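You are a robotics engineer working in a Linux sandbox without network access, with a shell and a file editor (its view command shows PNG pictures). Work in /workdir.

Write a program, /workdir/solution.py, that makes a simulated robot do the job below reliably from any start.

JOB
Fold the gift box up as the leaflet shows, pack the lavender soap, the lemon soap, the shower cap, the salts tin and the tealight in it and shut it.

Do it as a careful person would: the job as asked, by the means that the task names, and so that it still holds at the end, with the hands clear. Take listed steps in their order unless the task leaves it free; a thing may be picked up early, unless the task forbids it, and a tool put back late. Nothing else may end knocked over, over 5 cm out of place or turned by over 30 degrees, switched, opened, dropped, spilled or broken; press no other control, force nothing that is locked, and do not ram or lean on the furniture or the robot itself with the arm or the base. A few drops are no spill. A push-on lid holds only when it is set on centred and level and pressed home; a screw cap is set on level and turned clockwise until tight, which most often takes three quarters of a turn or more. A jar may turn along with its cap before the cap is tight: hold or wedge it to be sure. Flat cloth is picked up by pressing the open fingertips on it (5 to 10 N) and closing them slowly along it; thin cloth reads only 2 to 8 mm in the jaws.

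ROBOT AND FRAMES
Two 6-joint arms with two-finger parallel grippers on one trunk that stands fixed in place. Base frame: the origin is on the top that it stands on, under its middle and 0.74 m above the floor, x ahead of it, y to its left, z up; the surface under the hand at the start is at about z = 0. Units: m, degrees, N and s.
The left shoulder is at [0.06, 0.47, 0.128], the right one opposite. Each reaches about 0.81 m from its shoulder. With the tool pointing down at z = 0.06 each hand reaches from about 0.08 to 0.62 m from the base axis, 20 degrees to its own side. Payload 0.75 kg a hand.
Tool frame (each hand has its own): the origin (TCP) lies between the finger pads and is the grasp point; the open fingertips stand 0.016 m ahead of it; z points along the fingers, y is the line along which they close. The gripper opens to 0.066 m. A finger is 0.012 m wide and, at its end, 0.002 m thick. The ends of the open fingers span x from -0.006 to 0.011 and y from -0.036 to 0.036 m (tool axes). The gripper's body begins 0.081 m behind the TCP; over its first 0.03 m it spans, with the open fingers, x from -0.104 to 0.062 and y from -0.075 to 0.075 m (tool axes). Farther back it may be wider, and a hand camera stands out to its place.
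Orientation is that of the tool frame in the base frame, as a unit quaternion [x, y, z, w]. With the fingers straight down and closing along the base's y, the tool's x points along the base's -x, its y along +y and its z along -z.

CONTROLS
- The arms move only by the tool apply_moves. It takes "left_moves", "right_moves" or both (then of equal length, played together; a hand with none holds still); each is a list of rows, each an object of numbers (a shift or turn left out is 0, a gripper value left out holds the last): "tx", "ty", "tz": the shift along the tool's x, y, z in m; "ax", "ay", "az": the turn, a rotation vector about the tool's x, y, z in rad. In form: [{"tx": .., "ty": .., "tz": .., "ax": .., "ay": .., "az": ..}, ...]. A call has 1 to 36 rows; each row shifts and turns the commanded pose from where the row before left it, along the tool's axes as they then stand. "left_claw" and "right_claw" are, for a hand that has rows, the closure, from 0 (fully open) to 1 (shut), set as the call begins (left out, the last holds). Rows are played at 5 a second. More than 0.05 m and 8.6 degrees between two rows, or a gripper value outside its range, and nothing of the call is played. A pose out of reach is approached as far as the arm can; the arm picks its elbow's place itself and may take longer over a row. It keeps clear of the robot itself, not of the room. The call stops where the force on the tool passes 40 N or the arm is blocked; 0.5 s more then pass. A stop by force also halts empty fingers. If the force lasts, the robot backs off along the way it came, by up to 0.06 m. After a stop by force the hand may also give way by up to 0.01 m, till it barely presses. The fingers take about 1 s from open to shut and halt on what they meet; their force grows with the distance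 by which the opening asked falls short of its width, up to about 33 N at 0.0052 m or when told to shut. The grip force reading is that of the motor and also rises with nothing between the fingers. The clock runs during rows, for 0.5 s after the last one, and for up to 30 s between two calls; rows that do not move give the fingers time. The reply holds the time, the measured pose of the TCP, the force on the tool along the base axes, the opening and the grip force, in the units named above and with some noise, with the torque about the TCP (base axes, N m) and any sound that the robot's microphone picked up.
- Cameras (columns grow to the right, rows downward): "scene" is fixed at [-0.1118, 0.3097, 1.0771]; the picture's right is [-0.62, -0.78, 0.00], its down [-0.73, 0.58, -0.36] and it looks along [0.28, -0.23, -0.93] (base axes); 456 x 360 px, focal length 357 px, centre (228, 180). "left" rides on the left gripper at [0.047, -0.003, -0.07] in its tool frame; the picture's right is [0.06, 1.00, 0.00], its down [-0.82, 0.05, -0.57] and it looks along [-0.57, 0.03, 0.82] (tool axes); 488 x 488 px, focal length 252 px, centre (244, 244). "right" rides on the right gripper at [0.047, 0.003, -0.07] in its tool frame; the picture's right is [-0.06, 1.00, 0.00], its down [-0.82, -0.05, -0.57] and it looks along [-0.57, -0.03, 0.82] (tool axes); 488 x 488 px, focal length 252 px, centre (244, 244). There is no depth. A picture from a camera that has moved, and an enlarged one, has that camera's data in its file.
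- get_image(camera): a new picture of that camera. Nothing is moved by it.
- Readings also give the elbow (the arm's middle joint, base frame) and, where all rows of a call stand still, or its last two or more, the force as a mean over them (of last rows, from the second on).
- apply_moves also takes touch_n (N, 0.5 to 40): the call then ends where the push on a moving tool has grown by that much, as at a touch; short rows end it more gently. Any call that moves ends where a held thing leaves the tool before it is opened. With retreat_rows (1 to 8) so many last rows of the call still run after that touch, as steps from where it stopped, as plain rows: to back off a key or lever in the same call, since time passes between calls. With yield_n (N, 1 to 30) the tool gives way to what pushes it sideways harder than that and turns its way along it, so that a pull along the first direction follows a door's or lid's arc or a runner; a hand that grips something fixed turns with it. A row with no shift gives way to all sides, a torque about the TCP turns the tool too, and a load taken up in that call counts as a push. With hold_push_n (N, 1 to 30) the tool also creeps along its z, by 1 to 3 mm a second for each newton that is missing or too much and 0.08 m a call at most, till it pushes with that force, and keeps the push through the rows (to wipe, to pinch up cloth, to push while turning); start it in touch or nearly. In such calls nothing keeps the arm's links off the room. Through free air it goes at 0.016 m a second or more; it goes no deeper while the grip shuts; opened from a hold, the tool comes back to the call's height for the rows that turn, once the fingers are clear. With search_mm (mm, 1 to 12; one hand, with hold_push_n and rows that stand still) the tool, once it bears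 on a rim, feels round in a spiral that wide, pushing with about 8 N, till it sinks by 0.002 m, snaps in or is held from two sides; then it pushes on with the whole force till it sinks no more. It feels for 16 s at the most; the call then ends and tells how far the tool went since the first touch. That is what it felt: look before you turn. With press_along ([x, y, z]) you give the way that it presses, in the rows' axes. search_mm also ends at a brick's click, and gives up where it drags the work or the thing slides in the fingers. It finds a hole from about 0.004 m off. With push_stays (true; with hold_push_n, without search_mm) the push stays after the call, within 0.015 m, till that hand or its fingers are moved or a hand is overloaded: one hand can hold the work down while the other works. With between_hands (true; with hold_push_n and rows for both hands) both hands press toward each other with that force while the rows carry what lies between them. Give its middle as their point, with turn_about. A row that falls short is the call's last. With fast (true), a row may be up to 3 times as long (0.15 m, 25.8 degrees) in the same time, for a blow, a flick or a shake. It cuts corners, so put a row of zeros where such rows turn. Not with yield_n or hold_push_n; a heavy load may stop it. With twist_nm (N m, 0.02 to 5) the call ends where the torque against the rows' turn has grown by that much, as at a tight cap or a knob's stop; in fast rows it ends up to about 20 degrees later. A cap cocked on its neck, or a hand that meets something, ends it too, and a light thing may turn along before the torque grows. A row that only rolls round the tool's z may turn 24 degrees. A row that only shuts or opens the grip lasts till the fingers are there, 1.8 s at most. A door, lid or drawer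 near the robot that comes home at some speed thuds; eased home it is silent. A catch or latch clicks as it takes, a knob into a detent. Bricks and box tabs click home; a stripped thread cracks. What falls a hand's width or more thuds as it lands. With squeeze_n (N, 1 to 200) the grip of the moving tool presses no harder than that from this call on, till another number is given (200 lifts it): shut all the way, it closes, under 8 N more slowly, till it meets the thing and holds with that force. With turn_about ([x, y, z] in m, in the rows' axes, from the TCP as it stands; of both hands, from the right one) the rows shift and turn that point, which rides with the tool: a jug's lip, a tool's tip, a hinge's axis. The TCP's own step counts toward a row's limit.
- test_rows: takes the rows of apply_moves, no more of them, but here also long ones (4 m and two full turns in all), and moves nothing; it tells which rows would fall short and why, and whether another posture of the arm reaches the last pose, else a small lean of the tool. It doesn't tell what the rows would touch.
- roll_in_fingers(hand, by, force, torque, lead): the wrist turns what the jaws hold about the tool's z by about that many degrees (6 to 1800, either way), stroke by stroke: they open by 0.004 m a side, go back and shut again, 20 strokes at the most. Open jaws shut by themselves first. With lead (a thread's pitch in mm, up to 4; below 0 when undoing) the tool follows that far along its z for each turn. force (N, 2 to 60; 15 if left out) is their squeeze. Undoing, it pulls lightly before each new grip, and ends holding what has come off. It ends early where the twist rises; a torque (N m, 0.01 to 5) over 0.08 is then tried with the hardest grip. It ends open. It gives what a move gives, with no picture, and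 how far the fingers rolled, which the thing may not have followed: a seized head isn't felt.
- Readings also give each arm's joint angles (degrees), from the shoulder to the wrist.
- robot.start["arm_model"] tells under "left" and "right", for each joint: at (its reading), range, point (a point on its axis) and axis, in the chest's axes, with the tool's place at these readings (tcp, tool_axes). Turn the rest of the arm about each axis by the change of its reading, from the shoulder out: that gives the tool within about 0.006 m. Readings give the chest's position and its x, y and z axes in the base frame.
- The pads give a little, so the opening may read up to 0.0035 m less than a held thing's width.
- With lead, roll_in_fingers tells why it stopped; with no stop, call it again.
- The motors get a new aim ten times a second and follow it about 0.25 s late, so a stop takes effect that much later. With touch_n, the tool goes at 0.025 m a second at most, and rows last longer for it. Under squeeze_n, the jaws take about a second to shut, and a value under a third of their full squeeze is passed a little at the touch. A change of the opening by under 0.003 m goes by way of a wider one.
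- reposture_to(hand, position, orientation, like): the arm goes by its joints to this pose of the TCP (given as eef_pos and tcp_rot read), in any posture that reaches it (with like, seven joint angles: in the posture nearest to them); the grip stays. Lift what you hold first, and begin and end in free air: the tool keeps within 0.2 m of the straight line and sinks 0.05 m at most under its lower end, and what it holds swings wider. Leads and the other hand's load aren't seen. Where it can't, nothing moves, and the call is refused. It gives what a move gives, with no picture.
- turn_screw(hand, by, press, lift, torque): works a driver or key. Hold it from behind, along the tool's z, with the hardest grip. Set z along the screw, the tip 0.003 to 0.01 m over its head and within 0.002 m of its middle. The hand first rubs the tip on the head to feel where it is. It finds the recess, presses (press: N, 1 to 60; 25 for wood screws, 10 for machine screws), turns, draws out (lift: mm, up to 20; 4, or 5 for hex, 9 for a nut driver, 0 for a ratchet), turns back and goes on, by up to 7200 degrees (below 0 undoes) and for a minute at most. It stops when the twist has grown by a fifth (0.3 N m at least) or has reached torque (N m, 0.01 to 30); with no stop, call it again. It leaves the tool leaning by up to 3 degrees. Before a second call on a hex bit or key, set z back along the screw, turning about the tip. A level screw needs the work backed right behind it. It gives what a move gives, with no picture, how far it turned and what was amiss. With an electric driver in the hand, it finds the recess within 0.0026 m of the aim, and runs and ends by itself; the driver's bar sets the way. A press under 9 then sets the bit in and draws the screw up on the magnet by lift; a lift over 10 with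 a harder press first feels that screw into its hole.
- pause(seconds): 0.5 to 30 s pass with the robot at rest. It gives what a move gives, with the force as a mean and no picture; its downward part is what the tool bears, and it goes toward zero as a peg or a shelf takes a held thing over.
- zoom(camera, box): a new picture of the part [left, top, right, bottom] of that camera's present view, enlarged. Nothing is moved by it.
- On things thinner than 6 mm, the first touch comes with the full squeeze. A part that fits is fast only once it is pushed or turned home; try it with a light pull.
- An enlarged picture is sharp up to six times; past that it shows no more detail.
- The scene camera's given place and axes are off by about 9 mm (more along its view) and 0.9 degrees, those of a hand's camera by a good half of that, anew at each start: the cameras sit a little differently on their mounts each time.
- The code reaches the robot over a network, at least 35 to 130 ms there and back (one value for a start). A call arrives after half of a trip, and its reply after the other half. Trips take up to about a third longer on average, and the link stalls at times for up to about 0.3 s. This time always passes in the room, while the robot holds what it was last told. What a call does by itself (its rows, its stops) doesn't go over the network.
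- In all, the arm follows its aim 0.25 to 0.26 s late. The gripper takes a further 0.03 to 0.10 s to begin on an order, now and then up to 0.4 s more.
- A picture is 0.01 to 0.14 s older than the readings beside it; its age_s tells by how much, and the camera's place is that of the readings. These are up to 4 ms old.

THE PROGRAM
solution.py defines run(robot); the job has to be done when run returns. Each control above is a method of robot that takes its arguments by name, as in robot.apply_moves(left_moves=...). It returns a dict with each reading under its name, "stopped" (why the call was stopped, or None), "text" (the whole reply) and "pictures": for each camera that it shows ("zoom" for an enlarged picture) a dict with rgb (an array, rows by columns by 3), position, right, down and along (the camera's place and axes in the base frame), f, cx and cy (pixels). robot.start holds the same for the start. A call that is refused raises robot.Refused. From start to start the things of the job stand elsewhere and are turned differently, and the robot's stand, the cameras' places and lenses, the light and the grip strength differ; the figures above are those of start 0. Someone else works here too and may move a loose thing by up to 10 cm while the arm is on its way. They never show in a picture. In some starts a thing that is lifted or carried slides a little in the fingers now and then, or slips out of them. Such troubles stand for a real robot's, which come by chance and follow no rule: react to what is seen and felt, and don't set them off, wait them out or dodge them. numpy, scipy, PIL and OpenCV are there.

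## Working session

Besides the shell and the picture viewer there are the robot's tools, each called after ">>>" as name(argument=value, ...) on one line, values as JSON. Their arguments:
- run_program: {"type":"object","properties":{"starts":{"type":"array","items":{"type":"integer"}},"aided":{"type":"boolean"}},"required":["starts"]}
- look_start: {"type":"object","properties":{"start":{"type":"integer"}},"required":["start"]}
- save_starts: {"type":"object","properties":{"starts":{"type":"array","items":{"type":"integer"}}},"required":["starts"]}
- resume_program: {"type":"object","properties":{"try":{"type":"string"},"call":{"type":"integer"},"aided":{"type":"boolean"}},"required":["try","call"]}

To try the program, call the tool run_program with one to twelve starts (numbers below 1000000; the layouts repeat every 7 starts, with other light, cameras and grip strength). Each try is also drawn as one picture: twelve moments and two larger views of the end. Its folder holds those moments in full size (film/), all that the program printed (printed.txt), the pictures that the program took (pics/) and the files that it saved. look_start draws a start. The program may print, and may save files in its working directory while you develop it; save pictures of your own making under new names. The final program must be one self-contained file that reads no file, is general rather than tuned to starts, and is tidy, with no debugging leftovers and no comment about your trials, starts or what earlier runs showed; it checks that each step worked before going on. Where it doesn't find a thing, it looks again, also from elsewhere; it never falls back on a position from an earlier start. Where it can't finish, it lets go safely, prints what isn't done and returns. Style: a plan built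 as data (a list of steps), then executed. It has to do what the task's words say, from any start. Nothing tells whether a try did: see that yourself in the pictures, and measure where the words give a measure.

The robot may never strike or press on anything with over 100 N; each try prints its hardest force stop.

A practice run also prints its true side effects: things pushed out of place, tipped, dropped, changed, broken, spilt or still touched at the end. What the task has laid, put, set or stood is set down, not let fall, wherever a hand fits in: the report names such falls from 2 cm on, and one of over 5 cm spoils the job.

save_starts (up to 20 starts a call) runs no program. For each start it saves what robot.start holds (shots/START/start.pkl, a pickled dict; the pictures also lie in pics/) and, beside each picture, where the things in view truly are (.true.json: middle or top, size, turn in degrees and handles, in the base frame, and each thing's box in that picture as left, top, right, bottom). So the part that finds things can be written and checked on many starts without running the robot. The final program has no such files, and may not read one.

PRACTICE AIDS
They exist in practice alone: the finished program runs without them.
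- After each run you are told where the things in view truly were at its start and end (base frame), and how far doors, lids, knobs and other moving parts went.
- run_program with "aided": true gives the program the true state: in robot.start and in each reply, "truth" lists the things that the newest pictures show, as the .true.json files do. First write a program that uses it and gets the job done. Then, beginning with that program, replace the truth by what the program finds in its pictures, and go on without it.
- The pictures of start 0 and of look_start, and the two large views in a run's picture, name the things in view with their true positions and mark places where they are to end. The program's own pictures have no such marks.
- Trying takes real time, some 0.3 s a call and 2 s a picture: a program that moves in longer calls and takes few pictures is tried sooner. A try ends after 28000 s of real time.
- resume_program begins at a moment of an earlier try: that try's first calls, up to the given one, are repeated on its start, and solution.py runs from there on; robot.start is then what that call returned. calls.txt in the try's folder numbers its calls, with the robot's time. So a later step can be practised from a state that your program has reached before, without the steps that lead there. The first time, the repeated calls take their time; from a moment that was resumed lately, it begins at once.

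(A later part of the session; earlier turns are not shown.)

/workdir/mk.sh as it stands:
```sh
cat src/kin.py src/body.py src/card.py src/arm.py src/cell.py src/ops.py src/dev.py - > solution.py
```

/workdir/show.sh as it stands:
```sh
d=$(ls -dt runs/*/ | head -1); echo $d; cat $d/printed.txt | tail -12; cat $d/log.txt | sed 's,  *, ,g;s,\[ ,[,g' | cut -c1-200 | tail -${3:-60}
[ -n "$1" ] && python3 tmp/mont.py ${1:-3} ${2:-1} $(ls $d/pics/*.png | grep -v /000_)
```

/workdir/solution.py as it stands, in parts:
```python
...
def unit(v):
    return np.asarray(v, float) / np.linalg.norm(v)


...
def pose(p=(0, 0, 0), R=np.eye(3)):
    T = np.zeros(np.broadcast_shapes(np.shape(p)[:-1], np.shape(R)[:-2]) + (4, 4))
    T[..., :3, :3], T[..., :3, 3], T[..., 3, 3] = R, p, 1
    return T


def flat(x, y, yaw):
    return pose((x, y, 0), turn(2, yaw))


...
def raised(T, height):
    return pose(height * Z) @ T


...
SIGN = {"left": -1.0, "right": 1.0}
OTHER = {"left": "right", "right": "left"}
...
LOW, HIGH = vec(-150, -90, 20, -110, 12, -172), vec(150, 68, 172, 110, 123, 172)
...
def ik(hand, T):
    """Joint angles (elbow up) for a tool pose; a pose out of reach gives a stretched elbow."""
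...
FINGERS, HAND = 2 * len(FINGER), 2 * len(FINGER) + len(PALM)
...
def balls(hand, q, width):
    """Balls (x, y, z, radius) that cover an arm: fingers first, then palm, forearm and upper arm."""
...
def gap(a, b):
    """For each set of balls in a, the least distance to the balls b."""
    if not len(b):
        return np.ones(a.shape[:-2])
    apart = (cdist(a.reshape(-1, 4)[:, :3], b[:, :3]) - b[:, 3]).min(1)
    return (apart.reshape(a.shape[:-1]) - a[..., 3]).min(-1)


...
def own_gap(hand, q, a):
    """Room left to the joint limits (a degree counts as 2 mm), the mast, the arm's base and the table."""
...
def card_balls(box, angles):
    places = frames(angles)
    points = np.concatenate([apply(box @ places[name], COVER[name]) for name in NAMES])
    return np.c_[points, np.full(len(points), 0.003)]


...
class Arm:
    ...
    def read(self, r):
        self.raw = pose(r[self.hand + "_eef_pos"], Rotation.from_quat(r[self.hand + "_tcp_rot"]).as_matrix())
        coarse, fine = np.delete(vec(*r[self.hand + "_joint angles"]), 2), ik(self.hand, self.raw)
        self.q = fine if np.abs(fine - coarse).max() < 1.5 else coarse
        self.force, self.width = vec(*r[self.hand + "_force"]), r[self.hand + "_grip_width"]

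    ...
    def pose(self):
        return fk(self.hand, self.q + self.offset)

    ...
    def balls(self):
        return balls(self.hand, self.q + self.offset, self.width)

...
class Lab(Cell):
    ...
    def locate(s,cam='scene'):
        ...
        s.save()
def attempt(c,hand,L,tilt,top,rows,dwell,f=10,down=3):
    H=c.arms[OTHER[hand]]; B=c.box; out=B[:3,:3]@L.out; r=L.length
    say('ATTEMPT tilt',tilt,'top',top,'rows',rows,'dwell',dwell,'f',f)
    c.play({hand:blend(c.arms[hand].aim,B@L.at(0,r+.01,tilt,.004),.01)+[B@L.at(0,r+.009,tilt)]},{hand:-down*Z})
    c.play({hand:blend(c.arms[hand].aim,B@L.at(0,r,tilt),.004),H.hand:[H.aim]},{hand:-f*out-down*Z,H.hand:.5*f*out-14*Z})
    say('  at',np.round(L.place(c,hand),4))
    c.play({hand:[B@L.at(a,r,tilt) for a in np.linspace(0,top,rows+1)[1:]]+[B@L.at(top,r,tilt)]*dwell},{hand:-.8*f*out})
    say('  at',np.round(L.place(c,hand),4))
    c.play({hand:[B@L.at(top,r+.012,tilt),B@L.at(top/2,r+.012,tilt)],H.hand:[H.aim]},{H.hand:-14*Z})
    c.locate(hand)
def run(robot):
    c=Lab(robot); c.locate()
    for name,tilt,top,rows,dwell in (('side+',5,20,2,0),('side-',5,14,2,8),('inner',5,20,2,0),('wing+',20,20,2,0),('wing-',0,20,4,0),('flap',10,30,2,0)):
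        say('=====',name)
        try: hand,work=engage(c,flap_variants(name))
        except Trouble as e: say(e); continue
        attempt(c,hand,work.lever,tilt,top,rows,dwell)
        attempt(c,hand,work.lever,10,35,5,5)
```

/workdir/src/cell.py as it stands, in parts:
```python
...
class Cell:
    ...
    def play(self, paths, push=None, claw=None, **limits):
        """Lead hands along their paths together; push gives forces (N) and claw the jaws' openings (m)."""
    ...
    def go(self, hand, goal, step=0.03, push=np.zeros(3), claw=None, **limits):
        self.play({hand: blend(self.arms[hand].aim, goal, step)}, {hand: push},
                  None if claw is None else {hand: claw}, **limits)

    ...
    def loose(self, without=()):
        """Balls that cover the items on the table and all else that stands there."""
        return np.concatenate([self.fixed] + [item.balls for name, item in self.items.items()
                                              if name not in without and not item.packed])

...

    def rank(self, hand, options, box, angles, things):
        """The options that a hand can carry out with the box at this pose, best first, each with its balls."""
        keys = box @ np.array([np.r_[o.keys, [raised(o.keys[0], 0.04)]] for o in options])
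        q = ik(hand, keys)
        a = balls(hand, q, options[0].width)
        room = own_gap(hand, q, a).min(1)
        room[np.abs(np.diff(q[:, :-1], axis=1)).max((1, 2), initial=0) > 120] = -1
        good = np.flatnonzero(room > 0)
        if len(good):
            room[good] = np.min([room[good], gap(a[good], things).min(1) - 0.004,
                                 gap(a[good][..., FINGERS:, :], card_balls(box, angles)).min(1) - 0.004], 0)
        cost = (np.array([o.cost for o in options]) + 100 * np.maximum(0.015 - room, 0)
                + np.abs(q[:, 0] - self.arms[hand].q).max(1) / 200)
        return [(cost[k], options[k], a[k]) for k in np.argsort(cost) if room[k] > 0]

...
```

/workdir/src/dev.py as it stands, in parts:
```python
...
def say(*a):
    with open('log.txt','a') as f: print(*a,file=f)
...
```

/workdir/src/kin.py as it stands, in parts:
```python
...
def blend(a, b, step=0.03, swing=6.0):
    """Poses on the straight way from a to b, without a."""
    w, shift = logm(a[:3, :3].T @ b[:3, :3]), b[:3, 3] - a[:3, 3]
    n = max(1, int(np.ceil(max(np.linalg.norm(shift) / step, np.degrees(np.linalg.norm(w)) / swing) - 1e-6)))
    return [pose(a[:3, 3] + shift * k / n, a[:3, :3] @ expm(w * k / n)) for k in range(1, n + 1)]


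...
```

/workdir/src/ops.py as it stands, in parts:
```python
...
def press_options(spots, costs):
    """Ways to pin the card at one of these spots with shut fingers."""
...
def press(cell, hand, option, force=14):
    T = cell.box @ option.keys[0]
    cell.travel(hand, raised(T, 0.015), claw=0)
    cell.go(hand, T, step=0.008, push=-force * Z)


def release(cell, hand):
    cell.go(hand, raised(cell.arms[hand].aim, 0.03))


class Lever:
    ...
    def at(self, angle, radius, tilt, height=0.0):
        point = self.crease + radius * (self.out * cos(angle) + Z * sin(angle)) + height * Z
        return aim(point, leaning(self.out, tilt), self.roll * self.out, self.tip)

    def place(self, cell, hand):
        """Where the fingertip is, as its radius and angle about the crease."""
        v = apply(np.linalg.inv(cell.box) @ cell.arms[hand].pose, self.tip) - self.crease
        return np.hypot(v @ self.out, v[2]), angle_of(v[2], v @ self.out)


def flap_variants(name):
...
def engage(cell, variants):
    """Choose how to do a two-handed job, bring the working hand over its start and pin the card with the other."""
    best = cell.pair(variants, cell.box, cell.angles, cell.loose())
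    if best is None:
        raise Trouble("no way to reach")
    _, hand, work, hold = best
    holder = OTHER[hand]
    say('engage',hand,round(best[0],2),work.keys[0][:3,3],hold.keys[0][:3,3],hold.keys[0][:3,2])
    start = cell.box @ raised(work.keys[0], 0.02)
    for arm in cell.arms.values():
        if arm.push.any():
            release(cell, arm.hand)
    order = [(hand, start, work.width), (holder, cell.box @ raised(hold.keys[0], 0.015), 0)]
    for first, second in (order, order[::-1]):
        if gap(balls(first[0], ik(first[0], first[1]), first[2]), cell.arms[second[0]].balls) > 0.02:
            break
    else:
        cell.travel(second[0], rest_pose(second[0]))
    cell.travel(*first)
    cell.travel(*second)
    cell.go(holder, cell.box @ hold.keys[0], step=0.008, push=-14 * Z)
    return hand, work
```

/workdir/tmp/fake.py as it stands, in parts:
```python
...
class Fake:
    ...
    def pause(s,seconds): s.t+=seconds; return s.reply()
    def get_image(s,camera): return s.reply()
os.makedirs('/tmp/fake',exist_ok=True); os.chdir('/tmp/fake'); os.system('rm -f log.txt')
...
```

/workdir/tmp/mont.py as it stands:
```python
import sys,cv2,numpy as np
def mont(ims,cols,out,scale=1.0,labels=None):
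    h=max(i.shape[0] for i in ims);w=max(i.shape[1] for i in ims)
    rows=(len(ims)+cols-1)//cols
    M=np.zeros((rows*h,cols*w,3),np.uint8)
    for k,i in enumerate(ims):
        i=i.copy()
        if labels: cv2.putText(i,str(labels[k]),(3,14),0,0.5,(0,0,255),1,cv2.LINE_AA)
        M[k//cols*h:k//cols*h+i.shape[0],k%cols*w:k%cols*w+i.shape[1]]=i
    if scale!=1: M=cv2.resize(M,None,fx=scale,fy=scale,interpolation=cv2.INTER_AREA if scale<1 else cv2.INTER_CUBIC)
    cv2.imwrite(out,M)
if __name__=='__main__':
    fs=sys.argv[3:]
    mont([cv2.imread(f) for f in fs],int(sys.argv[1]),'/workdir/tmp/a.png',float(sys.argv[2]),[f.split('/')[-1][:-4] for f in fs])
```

```bash
cd /workdir; python3 - <<'EOF'
s=open('src/cell.py').read()
a=s.index('    def rank(')
s=s[:a]+'''    def rank(self, hand, options, box, standing, things):
        """The options that a hand can carry out with the box at this pose, best first, each with its balls."""
        keys = np.array([o.keys for o in options])
        q = ik(hand, box @ np.concatenate([keys, raised(keys[:, :1], 0.04)], 1))
        good = np.flatnonzero(((q > LOW) & (q < HIGH)).all((1, 2))
                              & (np.abs(np.diff(q[:, :-1], axis=1)).max((1, 2), initial=0) < 120))
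        if not len(good):
            return []
        q, options = q[good], [options[k] for k in good]
        a = balls(hand, q, options[0].width)
        room = np.min([own_gap(hand, q, a), gap(a[..., :HAND + 2, :], things) - 0.004,
                       gap(a[..., FINGERS:HAND, :], standing) - 0.004], 0).min(1)
        cost = (np.array([o.cost for o in options]) + 100 * np.maximum(0.015 - room, 0)
                + np.abs(q[:, 0] - self.arms[hand].q).max(1) / 200)
        return [(cost[k], options[k], a[k]) for k in np.argsort(cost) if room[k] > 0]

    def pair(self, variants, box, things):
        """The best (cost, hand, its option, the other hand's option) among variants of a two-handed job."""
        best, standing = None, card_balls(box, self.angles)
        standing = standing[standing[:, 2] > 0.01]
        for hand, works, holds in variants:
            worked = self.rank(hand, works, box, standing, things)[:8]
            held = self.rank(OTHER[hand], holds, box, standing, things)[:40] if worked else []
            for cost, work, a in worked if held else []:
                apart = gap(np.array([h[2] for h in held]), a.reshape(-1, 4)).min(1)
                for (more, hold, _), room in zip(held, apart):
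                    total = cost + more + 60 * max(0.03 - room, 0)
                    if room > 0.008 and (best is None or total < best[0]):
                        best = total, hand, work, hold
        return best
'''
open('src/cell.py','w').write(s)
s=open('src/ops.py').read()
s=s.replace("cell.pair(variants, cell.box, cell.angles, cell.loose())","cell.pair(variants, cell.box, cell.loose())")
s+='''

def shove(cell, target):
    """Slide the flat blank under one fingertip; it keeps its heading."""
    shift = pose(target[:3, 3] - cell.box[:3, 3])
    back = np.linalg.inv(cell.box) @ shift @ cell.box
    options = press_options([(0, 0), (0.04, 0), (-0.04, 0), (0, 0.04), (0, -0.04)], [0, 0.2, 0.2, 0.2, 0.2])
    for o in options:
        o.keys = np.array([o.keys[0], back @ o.keys[0]])
    ranked = [(cost, k, hand, o) for hand in SIGN
              for k, (cost, o, _) in enumerate(cell.rank(hand, options, cell.box, [], cell.loose()))]
    _, _, hand, option = min(ranked)
    press(cell, hand, option, 6)
    cell.go(hand, cell.box @ option.keys[1], step=0.012, push=-6 * Z + 3 * unit(shift[:3, 3]))
    cell.box = shift @ cell.box
    release(cell, hand)
'''
open('src/ops.py','w').write(s)
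s=open('solution.py').read(); s=s[s.index('def attempt'):]
s=s.replace("c=Lab(robot); c.locate()","c=Lab(robot); c.locate(); shove(c,flat(.2,-.175,0)); c.locate()")
open('tmp/e.py','w').write(s)
EOF
sh mk.sh < tmp/e.py; sed -i 's/    def get_image(s,camera): return s.reply()/    def get_image(s,camera): r=s.reply(); r["truth"]=[] if s.t else r["truth"]; return r/' tmp/fake.py; python3 tmp/fake.py; grep -E "====|engage|no " /tmp/fake/log.txt
```

```text
ok sim 111 cpu 4.9
===== side+
engage right 0.86 [0.1368 0.032  0.0215] [-0.0735  0.0335  0.0188] [ 0.2185 -0.2185 -0.9511]
===== side-
engage right 1.3 [-0.1368 -0.002   0.0215] [0.07   0.0089 0.0213] [-0.     -0.5592 -0.829 ]
===== inner
no way to reach
===== wing+
engage left 0.74 [0.1242 0.248  0.0215] [-0.0685  0.2465  0.0201] [ 0.2185  0.2185 -0.9511]
===== wing-
no way to reach
===== flap
engage left 1.24 [0.032  0.3438 0.0215] [0.0237 0.1637 0.0196] [ 0.3954  0.3954 -0.829 ]
```

```bash
cd /workdir; sed -i "s/shove(c,flat(.2,-.175,0))/shove(c,flat(.245,-.175,0))/" tmp/e.py; sh mk.sh < tmp/e.py; python3 tmp/fake.py; grep -E "====|engage|no " /tmp/fake/log.txt
```

```text
ok sim 124 cpu 3.5
===== side+
engage right 0.84 [0.1368 0.002  0.0215] [-0.0735  0.0035  0.0188] [ 0.2185 -0.2185 -0.9511]
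===== side-
engage right 1.14 [-0.1368  0.002   0.0215] [0.07   0.0289 0.0213] [-0.     -0.5592 -0.829 ]
===== inner
engage right 1.02 [ 0.024  -0.1848  0.0215] [0.022  0.0649 0.021 ] [-0.     -0.309  -0.9511]
===== wing+
no way to reach
===== wing-
engage left 1.2 [-0.1242  0.248   0.0215] [0.0685 0.2465 0.0201] [-0.2185  0.2185 -0.9511]
===== flap
engage left 1.03 [0.032  0.3438 0.0215] [0.0363 0.1637 0.0196] [-0.3954  0.3954 -0.829 ]
```

>>> run_program(starts=[4], aided=true)

```text
start 4: the program ran to its end; ended at 131 s after 76 calls; force stops 0; side effects: welcome lid is still touched; picture: runs/021_start4/film.png
truly, at the start (base frame, m): gift box middle [0.229, -0.203, 0.002], turned -8.0 degrees; lavender soap middle [0.191, 0.353, 0.01], turned 120.0 degrees; gift box inside top [0.229, -0.201, 0.003], turned -8.0 degrees; lemon soap middle [0.132, 0.243, 0.01], turned -162.0 degrees; shower cap middle [0.236, 0.468, 0.009], turned -178.0 degrees; salts tin middle [0.221, 0.24, 0.01], turned 62.0 degrees; tealight middle [0.394, 0.271, 0.009], turned 116.0 degrees; gift box right front ear middle [0.339, -0.337, 0.002], turned to -0.0 degrees (shut 90.0, open 0.0); gift box inner wall middle [0.204, -0.379, 0.002], turned to -0.0 degrees (shut 90.0, open 0.0); gift box wall top middle [0.208, -0.35, 0.002], turned to -0.0 degrees (shut 90.0, open 0.0); gift box front wall middle [0.212, -0.32, 0.002], turned to -0.0 degrees (shut 90.0, open 0.0); gift box right side middle [0.355, -0.221, 0.002], turned to 0.0 degrees (shut 90.0, open 0.0); gift box left front ear middle [0.085, -0.301, 0.002], turned to -0.0 degrees (shut 90.0, open 0.0); gift box right back ear middle [0.372, -0.105, 0.002], turned to 0.0 degrees (shut 90.0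, open 0.0)
truly, at the end (base frame, m): gift box middle [0.247, -0.175, 0.002], turned -9.0 degrees; lemon soap middle [0.132, 0.243, 0.01], turned -162.0 degrees; shower cap middle [0.236, 0.468, 0.009], turned -178.0 degrees; salts tin middle [0.221, 0.24, 0.01], turned 62.0 degrees; tealight middle [0.394, 0.271, 0.009], turned 116.0 degrees; gift box lid flap middle [0.301, 0.158, 0.009], turned to 20.6 degrees (shut 90.0, open 0.0); gift box back wall middle [0.266, -0.059, 0.002], turned to -0.0 degrees (shut 90.0, open 0.0); gift box lid middle [0.284, 0.053, 0.002], turned to 0.0 degrees (shut 90.0, open 0.0); gift box right back ear middle [0.391, -0.08, 0.009], turned to 0.1 degrees (shut 90.0, open 0.0); gift box right lid wing middle [0.401, 0.037, 0.002], turned to 1.1 degrees (shut 90.0, open 0.0); gift box left back ear middle [0.139, -0.039, 0.002], turned to 0.2 degrees (shut 90.0, open 0.0); gift box left lid wing middle [0.168, 0.075, 0.002], turned to 0.2 degrees (shut 90.0, open 0.0); gift box right side middle [0.372, -0.196, 0.009], turned to 16.1 degrees (shut 90.0, open 0.0); gift box left side middle [0.12, -0.155, 0.002], turned to 0.1 degrees (shut 90.0, open 0.0); socket cup middle [0.03, 0.16, 0.018], turned 82.0 degrees; gift box front wall middle [0.228, -0.292, 0.002], turned to 0.4 degrees (shut 90.0, open 0.0)
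truly, parts that move: gift box right front ear turns from 90 (shut) to 0 (open) degrees: -0 at the start, -0 to 0.1 on the way, 0.1 at the end; gift box inner wall turns from 90 (shut) to 0 (open) degrees: -0 at the start, -0.6 to 5.9 on the way, -0.5 at the end; gift box wall top turns from 90 (shut) to 0 (open) degrees: -0 at the start, -0.6 to 6.1 on the way, -0.6 at the end; gift box front wall turns from 90 (shut) to 0 (open) degrees: -0 at the start, -0 to 2.8 on the way, 0.4 at the end; gift box right side turns from 90 (shut) to 0 (open) degrees: 0 at the start, 0 to 39.8 on the way, 16.1 at the end; gift box left front ear turns from 90 (shut) to 0 (open) degrees: -0 at the start, -0 to 0.2 on the way, 0.2 at the end; gift box right back ear turns from 90 (shut) to 0 (open) degrees: 0 at the start, 0 to 0.1 on the way, 0.1 at the end; gift box back wall turns from 90 (shut) to 0 (open) degrees: -0 at the start, -0.1 to 0.2 on the way, -0 at the end
```

```bash
cd /workdir; sh show.sh "" 1 300 | grep -vE "^[0-9]+ [lr] t" ; grep -E "stopped" $(ls -dt runs/*/ | head -1)/log.txt
```

```text
runs/021_start4/
 * 1 scene [0.229 -0.203] -8.0 0 {}
 * 6 scene [0.245 -0.176] -7.6 0 {}
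===== side+
engage right 0.87 [0.1368 0.032 0.0215] [-0.0735 0.0335 0.0188] [0.2185 -0.2185 -0.9511]
ATTEMPT tilt 5 top 20 rows 2 dwell 0 f 10
 at [0.0533 0.0461]
 at [0.053 18.1385]
 * 14 right [0.245 -0.178] -8.0 0 {'side+': 2.4}
ATTEMPT tilt 10 top 35 rows 5 dwell 5 f 10
 at [0.0529 0.0767]
 at [0.0522 37.853 ]
 * 19 right [0.244 -0.179] -8.0 0 {'side+': 16.1}
===== side-
engage right 1.05 [-0.1368 0.032 0.0215] [0.07 0.0389 0.0213] [-0. -0.5592 -0.829 ]
ATTEMPT tilt 5 top 14 rows 2 dwell 8 f 10
 at [0.0528 -0.1767]
 at [0.0526 12.2344]
 * 29 right [0.244 -0.175] -8.7 0 {}
ATTEMPT tilt 10 top 35 rows 5 dwell 5 f 10
 at [0.0513 -0.4319]
 at [0.044 44.9229]
 * 34 right [0.245 -0.177] -8.7 0 {}
===== inner
engage right 1.26 [0.024 -0.1848 0.0215] [0.022 0.0649 0.021 ] [-0. -0.309 -0.9511]
ATTEMPT tilt 5 top 20 rows 2 dwell 0 f 10
 at [0.051 1.599]
 at [0.0524 20.494 ]
 * 43 right [0.244 -0.177] -8.7 0 {'inner': 0.5, 'top': 0.4}
ATTEMPT tilt 10 top 35 rows 5 dwell 5 f 10
 at [0.0498 1.7849]
 at [0.0475 46.5533]
 * 48 right [0.244 -0.176] -8.7 0 {'inner': -0.6, 'top': -0.6, 'front': 1.0}
===== wing+
no way to reach
===== wing-
engage left 1.14 [-0.1242 0.218 0.0215] [0.0685 0.2165 0.0201] [-0.2185 0.2185 -0.9511]
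ATTEMPT tilt 0 top 20 rows 4 dwell 0 f 10
 at [0.0447 5.3503]
 at [0.0328 33.3273]
 * 57 left [0.245 -0.172] -8.7 0 {}
ATTEMPT tilt 10 top 35 rows 5 dwell 5 f 10
 at [0.0408 2.6687]
 at [0.0372 53.1037]
 * 62 left [0.249 -0.172] -8.7 0 {'wing+': 1.1}
===== flap
engage left 0.95 [0.002 0.3438 0.0215] [0.0063 0.1637 0.0196] [-0.3954 0.3954 -0.829 ]
ATTEMPT tilt 10 top 30 rows 2 dwell 0 f 10
 at [0.0445 2.3902]
 at [0.0385 46.4709]
 * 71 left [0.248 -0.173] -8.7 0 {'flap': 5.8}
ATTEMPT tilt 10 top 35 rows 5 dwell 5 f 10
 at [0.0422 2.6461]
 at [0.042 45.341]
 * 76 left [0.247 -0.175] -9.1 0 {'flap': 20.6}
```

```bash
cd /workdir
cat > tmp/e.py <<'EOF'
def attempt(c,hand,L,tilt,top,rows,dwell,f=10,down=3,tilt2=None):
    H=c.arms[OTHER[hand]]; B=c.box; out=B[:3,:3]@L.out; r=L.length; tilt2=tilt2 or tilt
    say('ATTEMPT tilt',tilt,'top',top,'rows',rows,'dwell',dwell,'f',f)
    c.play({hand:blend(c.arms[hand].aim,B@L.at(0,r+.01,tilt,.004),.01)+[B@L.at(0,r+.009,tilt)]},{hand:-down*Z})
    c.play({hand:blend(c.arms[hand].aim,B@L.at(0,r,tilt),.004),H.hand:[H.aim]},{hand:-f*out-down*Z,H.hand:.5*f*out-14*Z})
    a0=np.round(L.place(c,hand),4); F0=c.arms[hand].force
    c.play({hand:[B@L.at(a,r,tilt+(tilt2-tilt)*a/top) for a in np.linspace(0,top,rows+1)[1:]]+[B@L.at(top,r,tilt2)]*dwell},{hand:-.8*f*out})
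    say('  at',a0,F0@out//1,F0[2],np.round(L.place(c,hand),4),c.arms[hand].force@out//1,c.arms[hand].force[2])
    c.locate(hand)
    c.play({hand:[B@L.at(top,r+.012,tilt2),B@L.at(top/2,r+.012,tilt)],H.hand:[H.aim]},{H.hand:-14*Z})
def run(robot):
    c=Lab(robot,('021_start4',6))
    for name in ('side+','side-','inner','wing-','flap'):
        say('=====',name)
        try: hand,work=engage(c,flap_variants(name))
        except Trouble as e: say(e); continue
        attempt(c,hand,work.lever,4.5,40,4,0)
        attempt(c,hand,work.lever,4.5,40,4,0)
EOF
sh mk.sh < tmp/e.py
```

```text
(no output)
```

>>> resume_program(try="021_start4", call=6, aided=true)

```text
start 4: the program ran to its end; ended at 127 s after 70 calls; force stops 0; side effects: welcome lid is still touched; picture: runs/022_start4/film.png
truly, at the start (base frame, m): gift box middle [0.229, -0.203, 0.002], turned -8.0 degrees; lavender soap middle [0.191, 0.353, 0.01], turned 120.0 degrees; gift box inside top [0.229, -0.201, 0.003], turned -8.0 degrees; lemon soap middle [0.132, 0.243, 0.01], turned -162.0 degrees; shower cap middle [0.236, 0.468, 0.009], turned -178.0 degrees; salts tin middle [0.221, 0.24, 0.01], turned 62.0 degrees; tealight middle [0.394, 0.271, 0.009], turned 116.0 degrees; gift box right front ear middle [0.339, -0.337, 0.002], turned to -0.0 degrees (shut 90.0, open 0.0); gift box inner wall middle [0.204, -0.379, 0.002], turned to -0.0 degrees (shut 90.0, open 0.0); gift box wall top middle [0.208, -0.35, 0.002], turned to -0.0 degrees (shut 90.0, open 0.0); gift box front wall middle [0.212, -0.32, 0.002], turned to -0.0 degrees (shut 90.0, open 0.0); gift box right side middle [0.355, -0.221, 0.002], turned to 0.0 degrees (shut 90.0, open 0.0); gift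 box left front ear middle [0.085, -0.301, 0.002], turned to -0.0 degrees (shut 90.0, open 0.0); gift box right back ear middle [0.372, -0.105, 0.002], turned to 0.0 degrees (shut 90.0, open 0.0)
truly, at the end (base frame, m): gift box middle [0.248, -0.173, 0.002], turned -8.0 degrees; lavender soap middle [0.191, 0.353, 0.01], turned 120.0 degrees; lemon soap middle [0.132, 0.243, 0.01], turned -162.0 degrees; shower cap middle [0.236, 0.468, 0.009], turned -178.0 degrees; tealight middle [0.394, 0.271, 0.009], turned 116.0 degrees; gift box lid flap middle [0.297, 0.161, 0.011], turned to 24.2 degrees (shut 90.0, open 0.0); gift box back wall middle [0.265, -0.056, 0.002], turned to -0.1 degrees (shut 90.0, open 0.0); gift box lid middle [0.281, 0.055, 0.002], turned to 0.1 degrees (shut 90.0, open 0.0); gift box right back ear middle [0.39, -0.075, 0.011], turned to 0.0 degrees (shut 90.0, open 0.0); gift box right lid wing middle [0.398, 0.042, 0.002], turned to 1.4 degrees (shut 90.0, open 0.0); gift box left back ear middle [0.14, -0.039, 0.011], turned to 0.1 degrees (shut 90.0, open 0.0); gift box left lid wing middle [0.166, 0.076, 0.008], turned to 19.1 degrees (shut 90.0, open 0.0); gift box right side middle [0.373, -0.192, 0.011], turned to 20.6 degrees (shut 90.0, open 0.0); gift box left side middle [0.122, -0.155, 0.011], turned to 19.8 degrees (shut 90.0, open 0.0); socket cup middle [0.03, 0.16, 0.018], turned 82.0 degrees; gift box front wall middle [0.231, -0.29, 0.002], turned to 0.0 degrees (shut 90.0, open 0.0)
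truly, parts that move: gift box right front ear turns from 90 (shut) to 0 (open) degrees: -0 at the start, -0 to -0 on the way, -0 at the end; gift box inner wall turns from 90 (shut) to 0 (open) degrees: -0 at the start, -0 to 22.9 on the way, 6.8 at the end; gift box wall top turns from 90 (shut) to 0 (open) degrees: -0 at the start, -0.2 to 17.4 on the way, 3.3 at the end; gift box front wall turns from 90 (shut) to 0 (open) degrees: -0 at the start, -0 to 0.2 on the way, 0 at the end; gift box right side turns from 90 (shut) to 0 (open) degrees: 0 at the start, 0 to 48.2 on the way, 20.6 at the end; gift box left front ear turns from 90 (shut) to 0 (open) degrees: -0 at the start, -0 to -0 on the way, -0 at the end; gift box right back ear turns from 90 (shut) to 0 (open) degrees: 0 at the start, 0 to 0.1 on the way, 0 at the end; gift box back wall turns from 90 (shut) to 0 (open) degrees: -0 at the start, -0.6 to 0.3 on the way, -0.1 at the end
```

```bash
cd /workdir; sh show.sh "" 1 300 | grep -vE "^[0-9]+ [lr] t|ATTEMPT|engage" ; grep -E "stopped" $(ls -dt runs/*/ | head -1)/log.txt
```

```text
runs/022_start4/
===== side+
 at [0.0541 -0.139 ] 16.0 0.1 [0.0402 48.488 ] 2.0 -0.3
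 * 13 right [0.245 -0.177] -8.0 0 {'side+': 7.4}
 at [0.0536 -0.0161] 14.0 0.4 [0.0495 41.401 ] 8.0 0.3
 * 18 right [0.245 -0.179] -8.0 0 {'side+': 48.2}
===== side-
 at [0.0521 -0.6244] 13.0 2.0 [0.044 49.2366] -1.0 -0.9
 * 28 right [0.246 -0.176] -8.5 0 {'side-': 6.9, 'side+': 20.7}
 at [0.0517 -0.2067] 11.0 1.4 [0.0487 41.8428] 6.0 -1.0
 * 33 right [0.246 -0.176] -8.5 0 {'side-': 47.0}
===== inner
 at [0.0517 1.6879] 16.0 2.7 [0.0484 50.085 ] 0.0 -0.2
 * 42 right [0.246 -0.177] -8.0 0 {'inner': 2.1, 'side-': 19.9}
 at [0.0508 1.3255] 13.0 0.6 [0.053 42.0747] 13.0 4.4
 * 47 right [0.246 -0.177] -8.0 0 {'inner': 22.9, 'top': 17.4}
===== wing-
 at [0.0439 2.1216] 12.0 7.2 [0.0379 55.4043] 0.0 -0.8
 * 56 left [0.247 -0.174] -8.0 0 {'wing-': 6.0, 'wing+': 1.4, 'back': -0.4}
 at [0.0427 2.1374] 11.0 6.1 [0.0424 43.9537] 5.0 -2.0
 * 61 left [0.249 -0.173] -8.0 0 {'wing-': 45.3}
===== flap
 at [0.0457 1.7881] 18.0 3.9 [0.0471 49.543 ] 10.0 4.0
 * 70 left [0.248 -0.173] -8.0 0 {'flap': 49.4, 'wing-': 19.1}
 at [0.0399 4.2092] 12.0 3.5 [0.0401 50.8634] -1.0 -1.5
 * 75 left [0.248 -0.173] -8.5 0 {'flap': 51.6, 'lid': 2.9}
```

```bash
cd /workdir; ls; wc -l src/*
```

```text
lib0.py
mk.sh
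old
pics
runs
shots
show.sh
solution.py
src
start0
tmp
   76 src/arm.py
   45 src/body.py
   97 src/card.py
  128 src/cell.py
   53 src/dev.py
   13 src/dev0.py
   44 src/dev1.py
  108 src/dev2.py
  135 src/kin.py
  114 src/ops.py
    4 src/s4.py
  817 total
```

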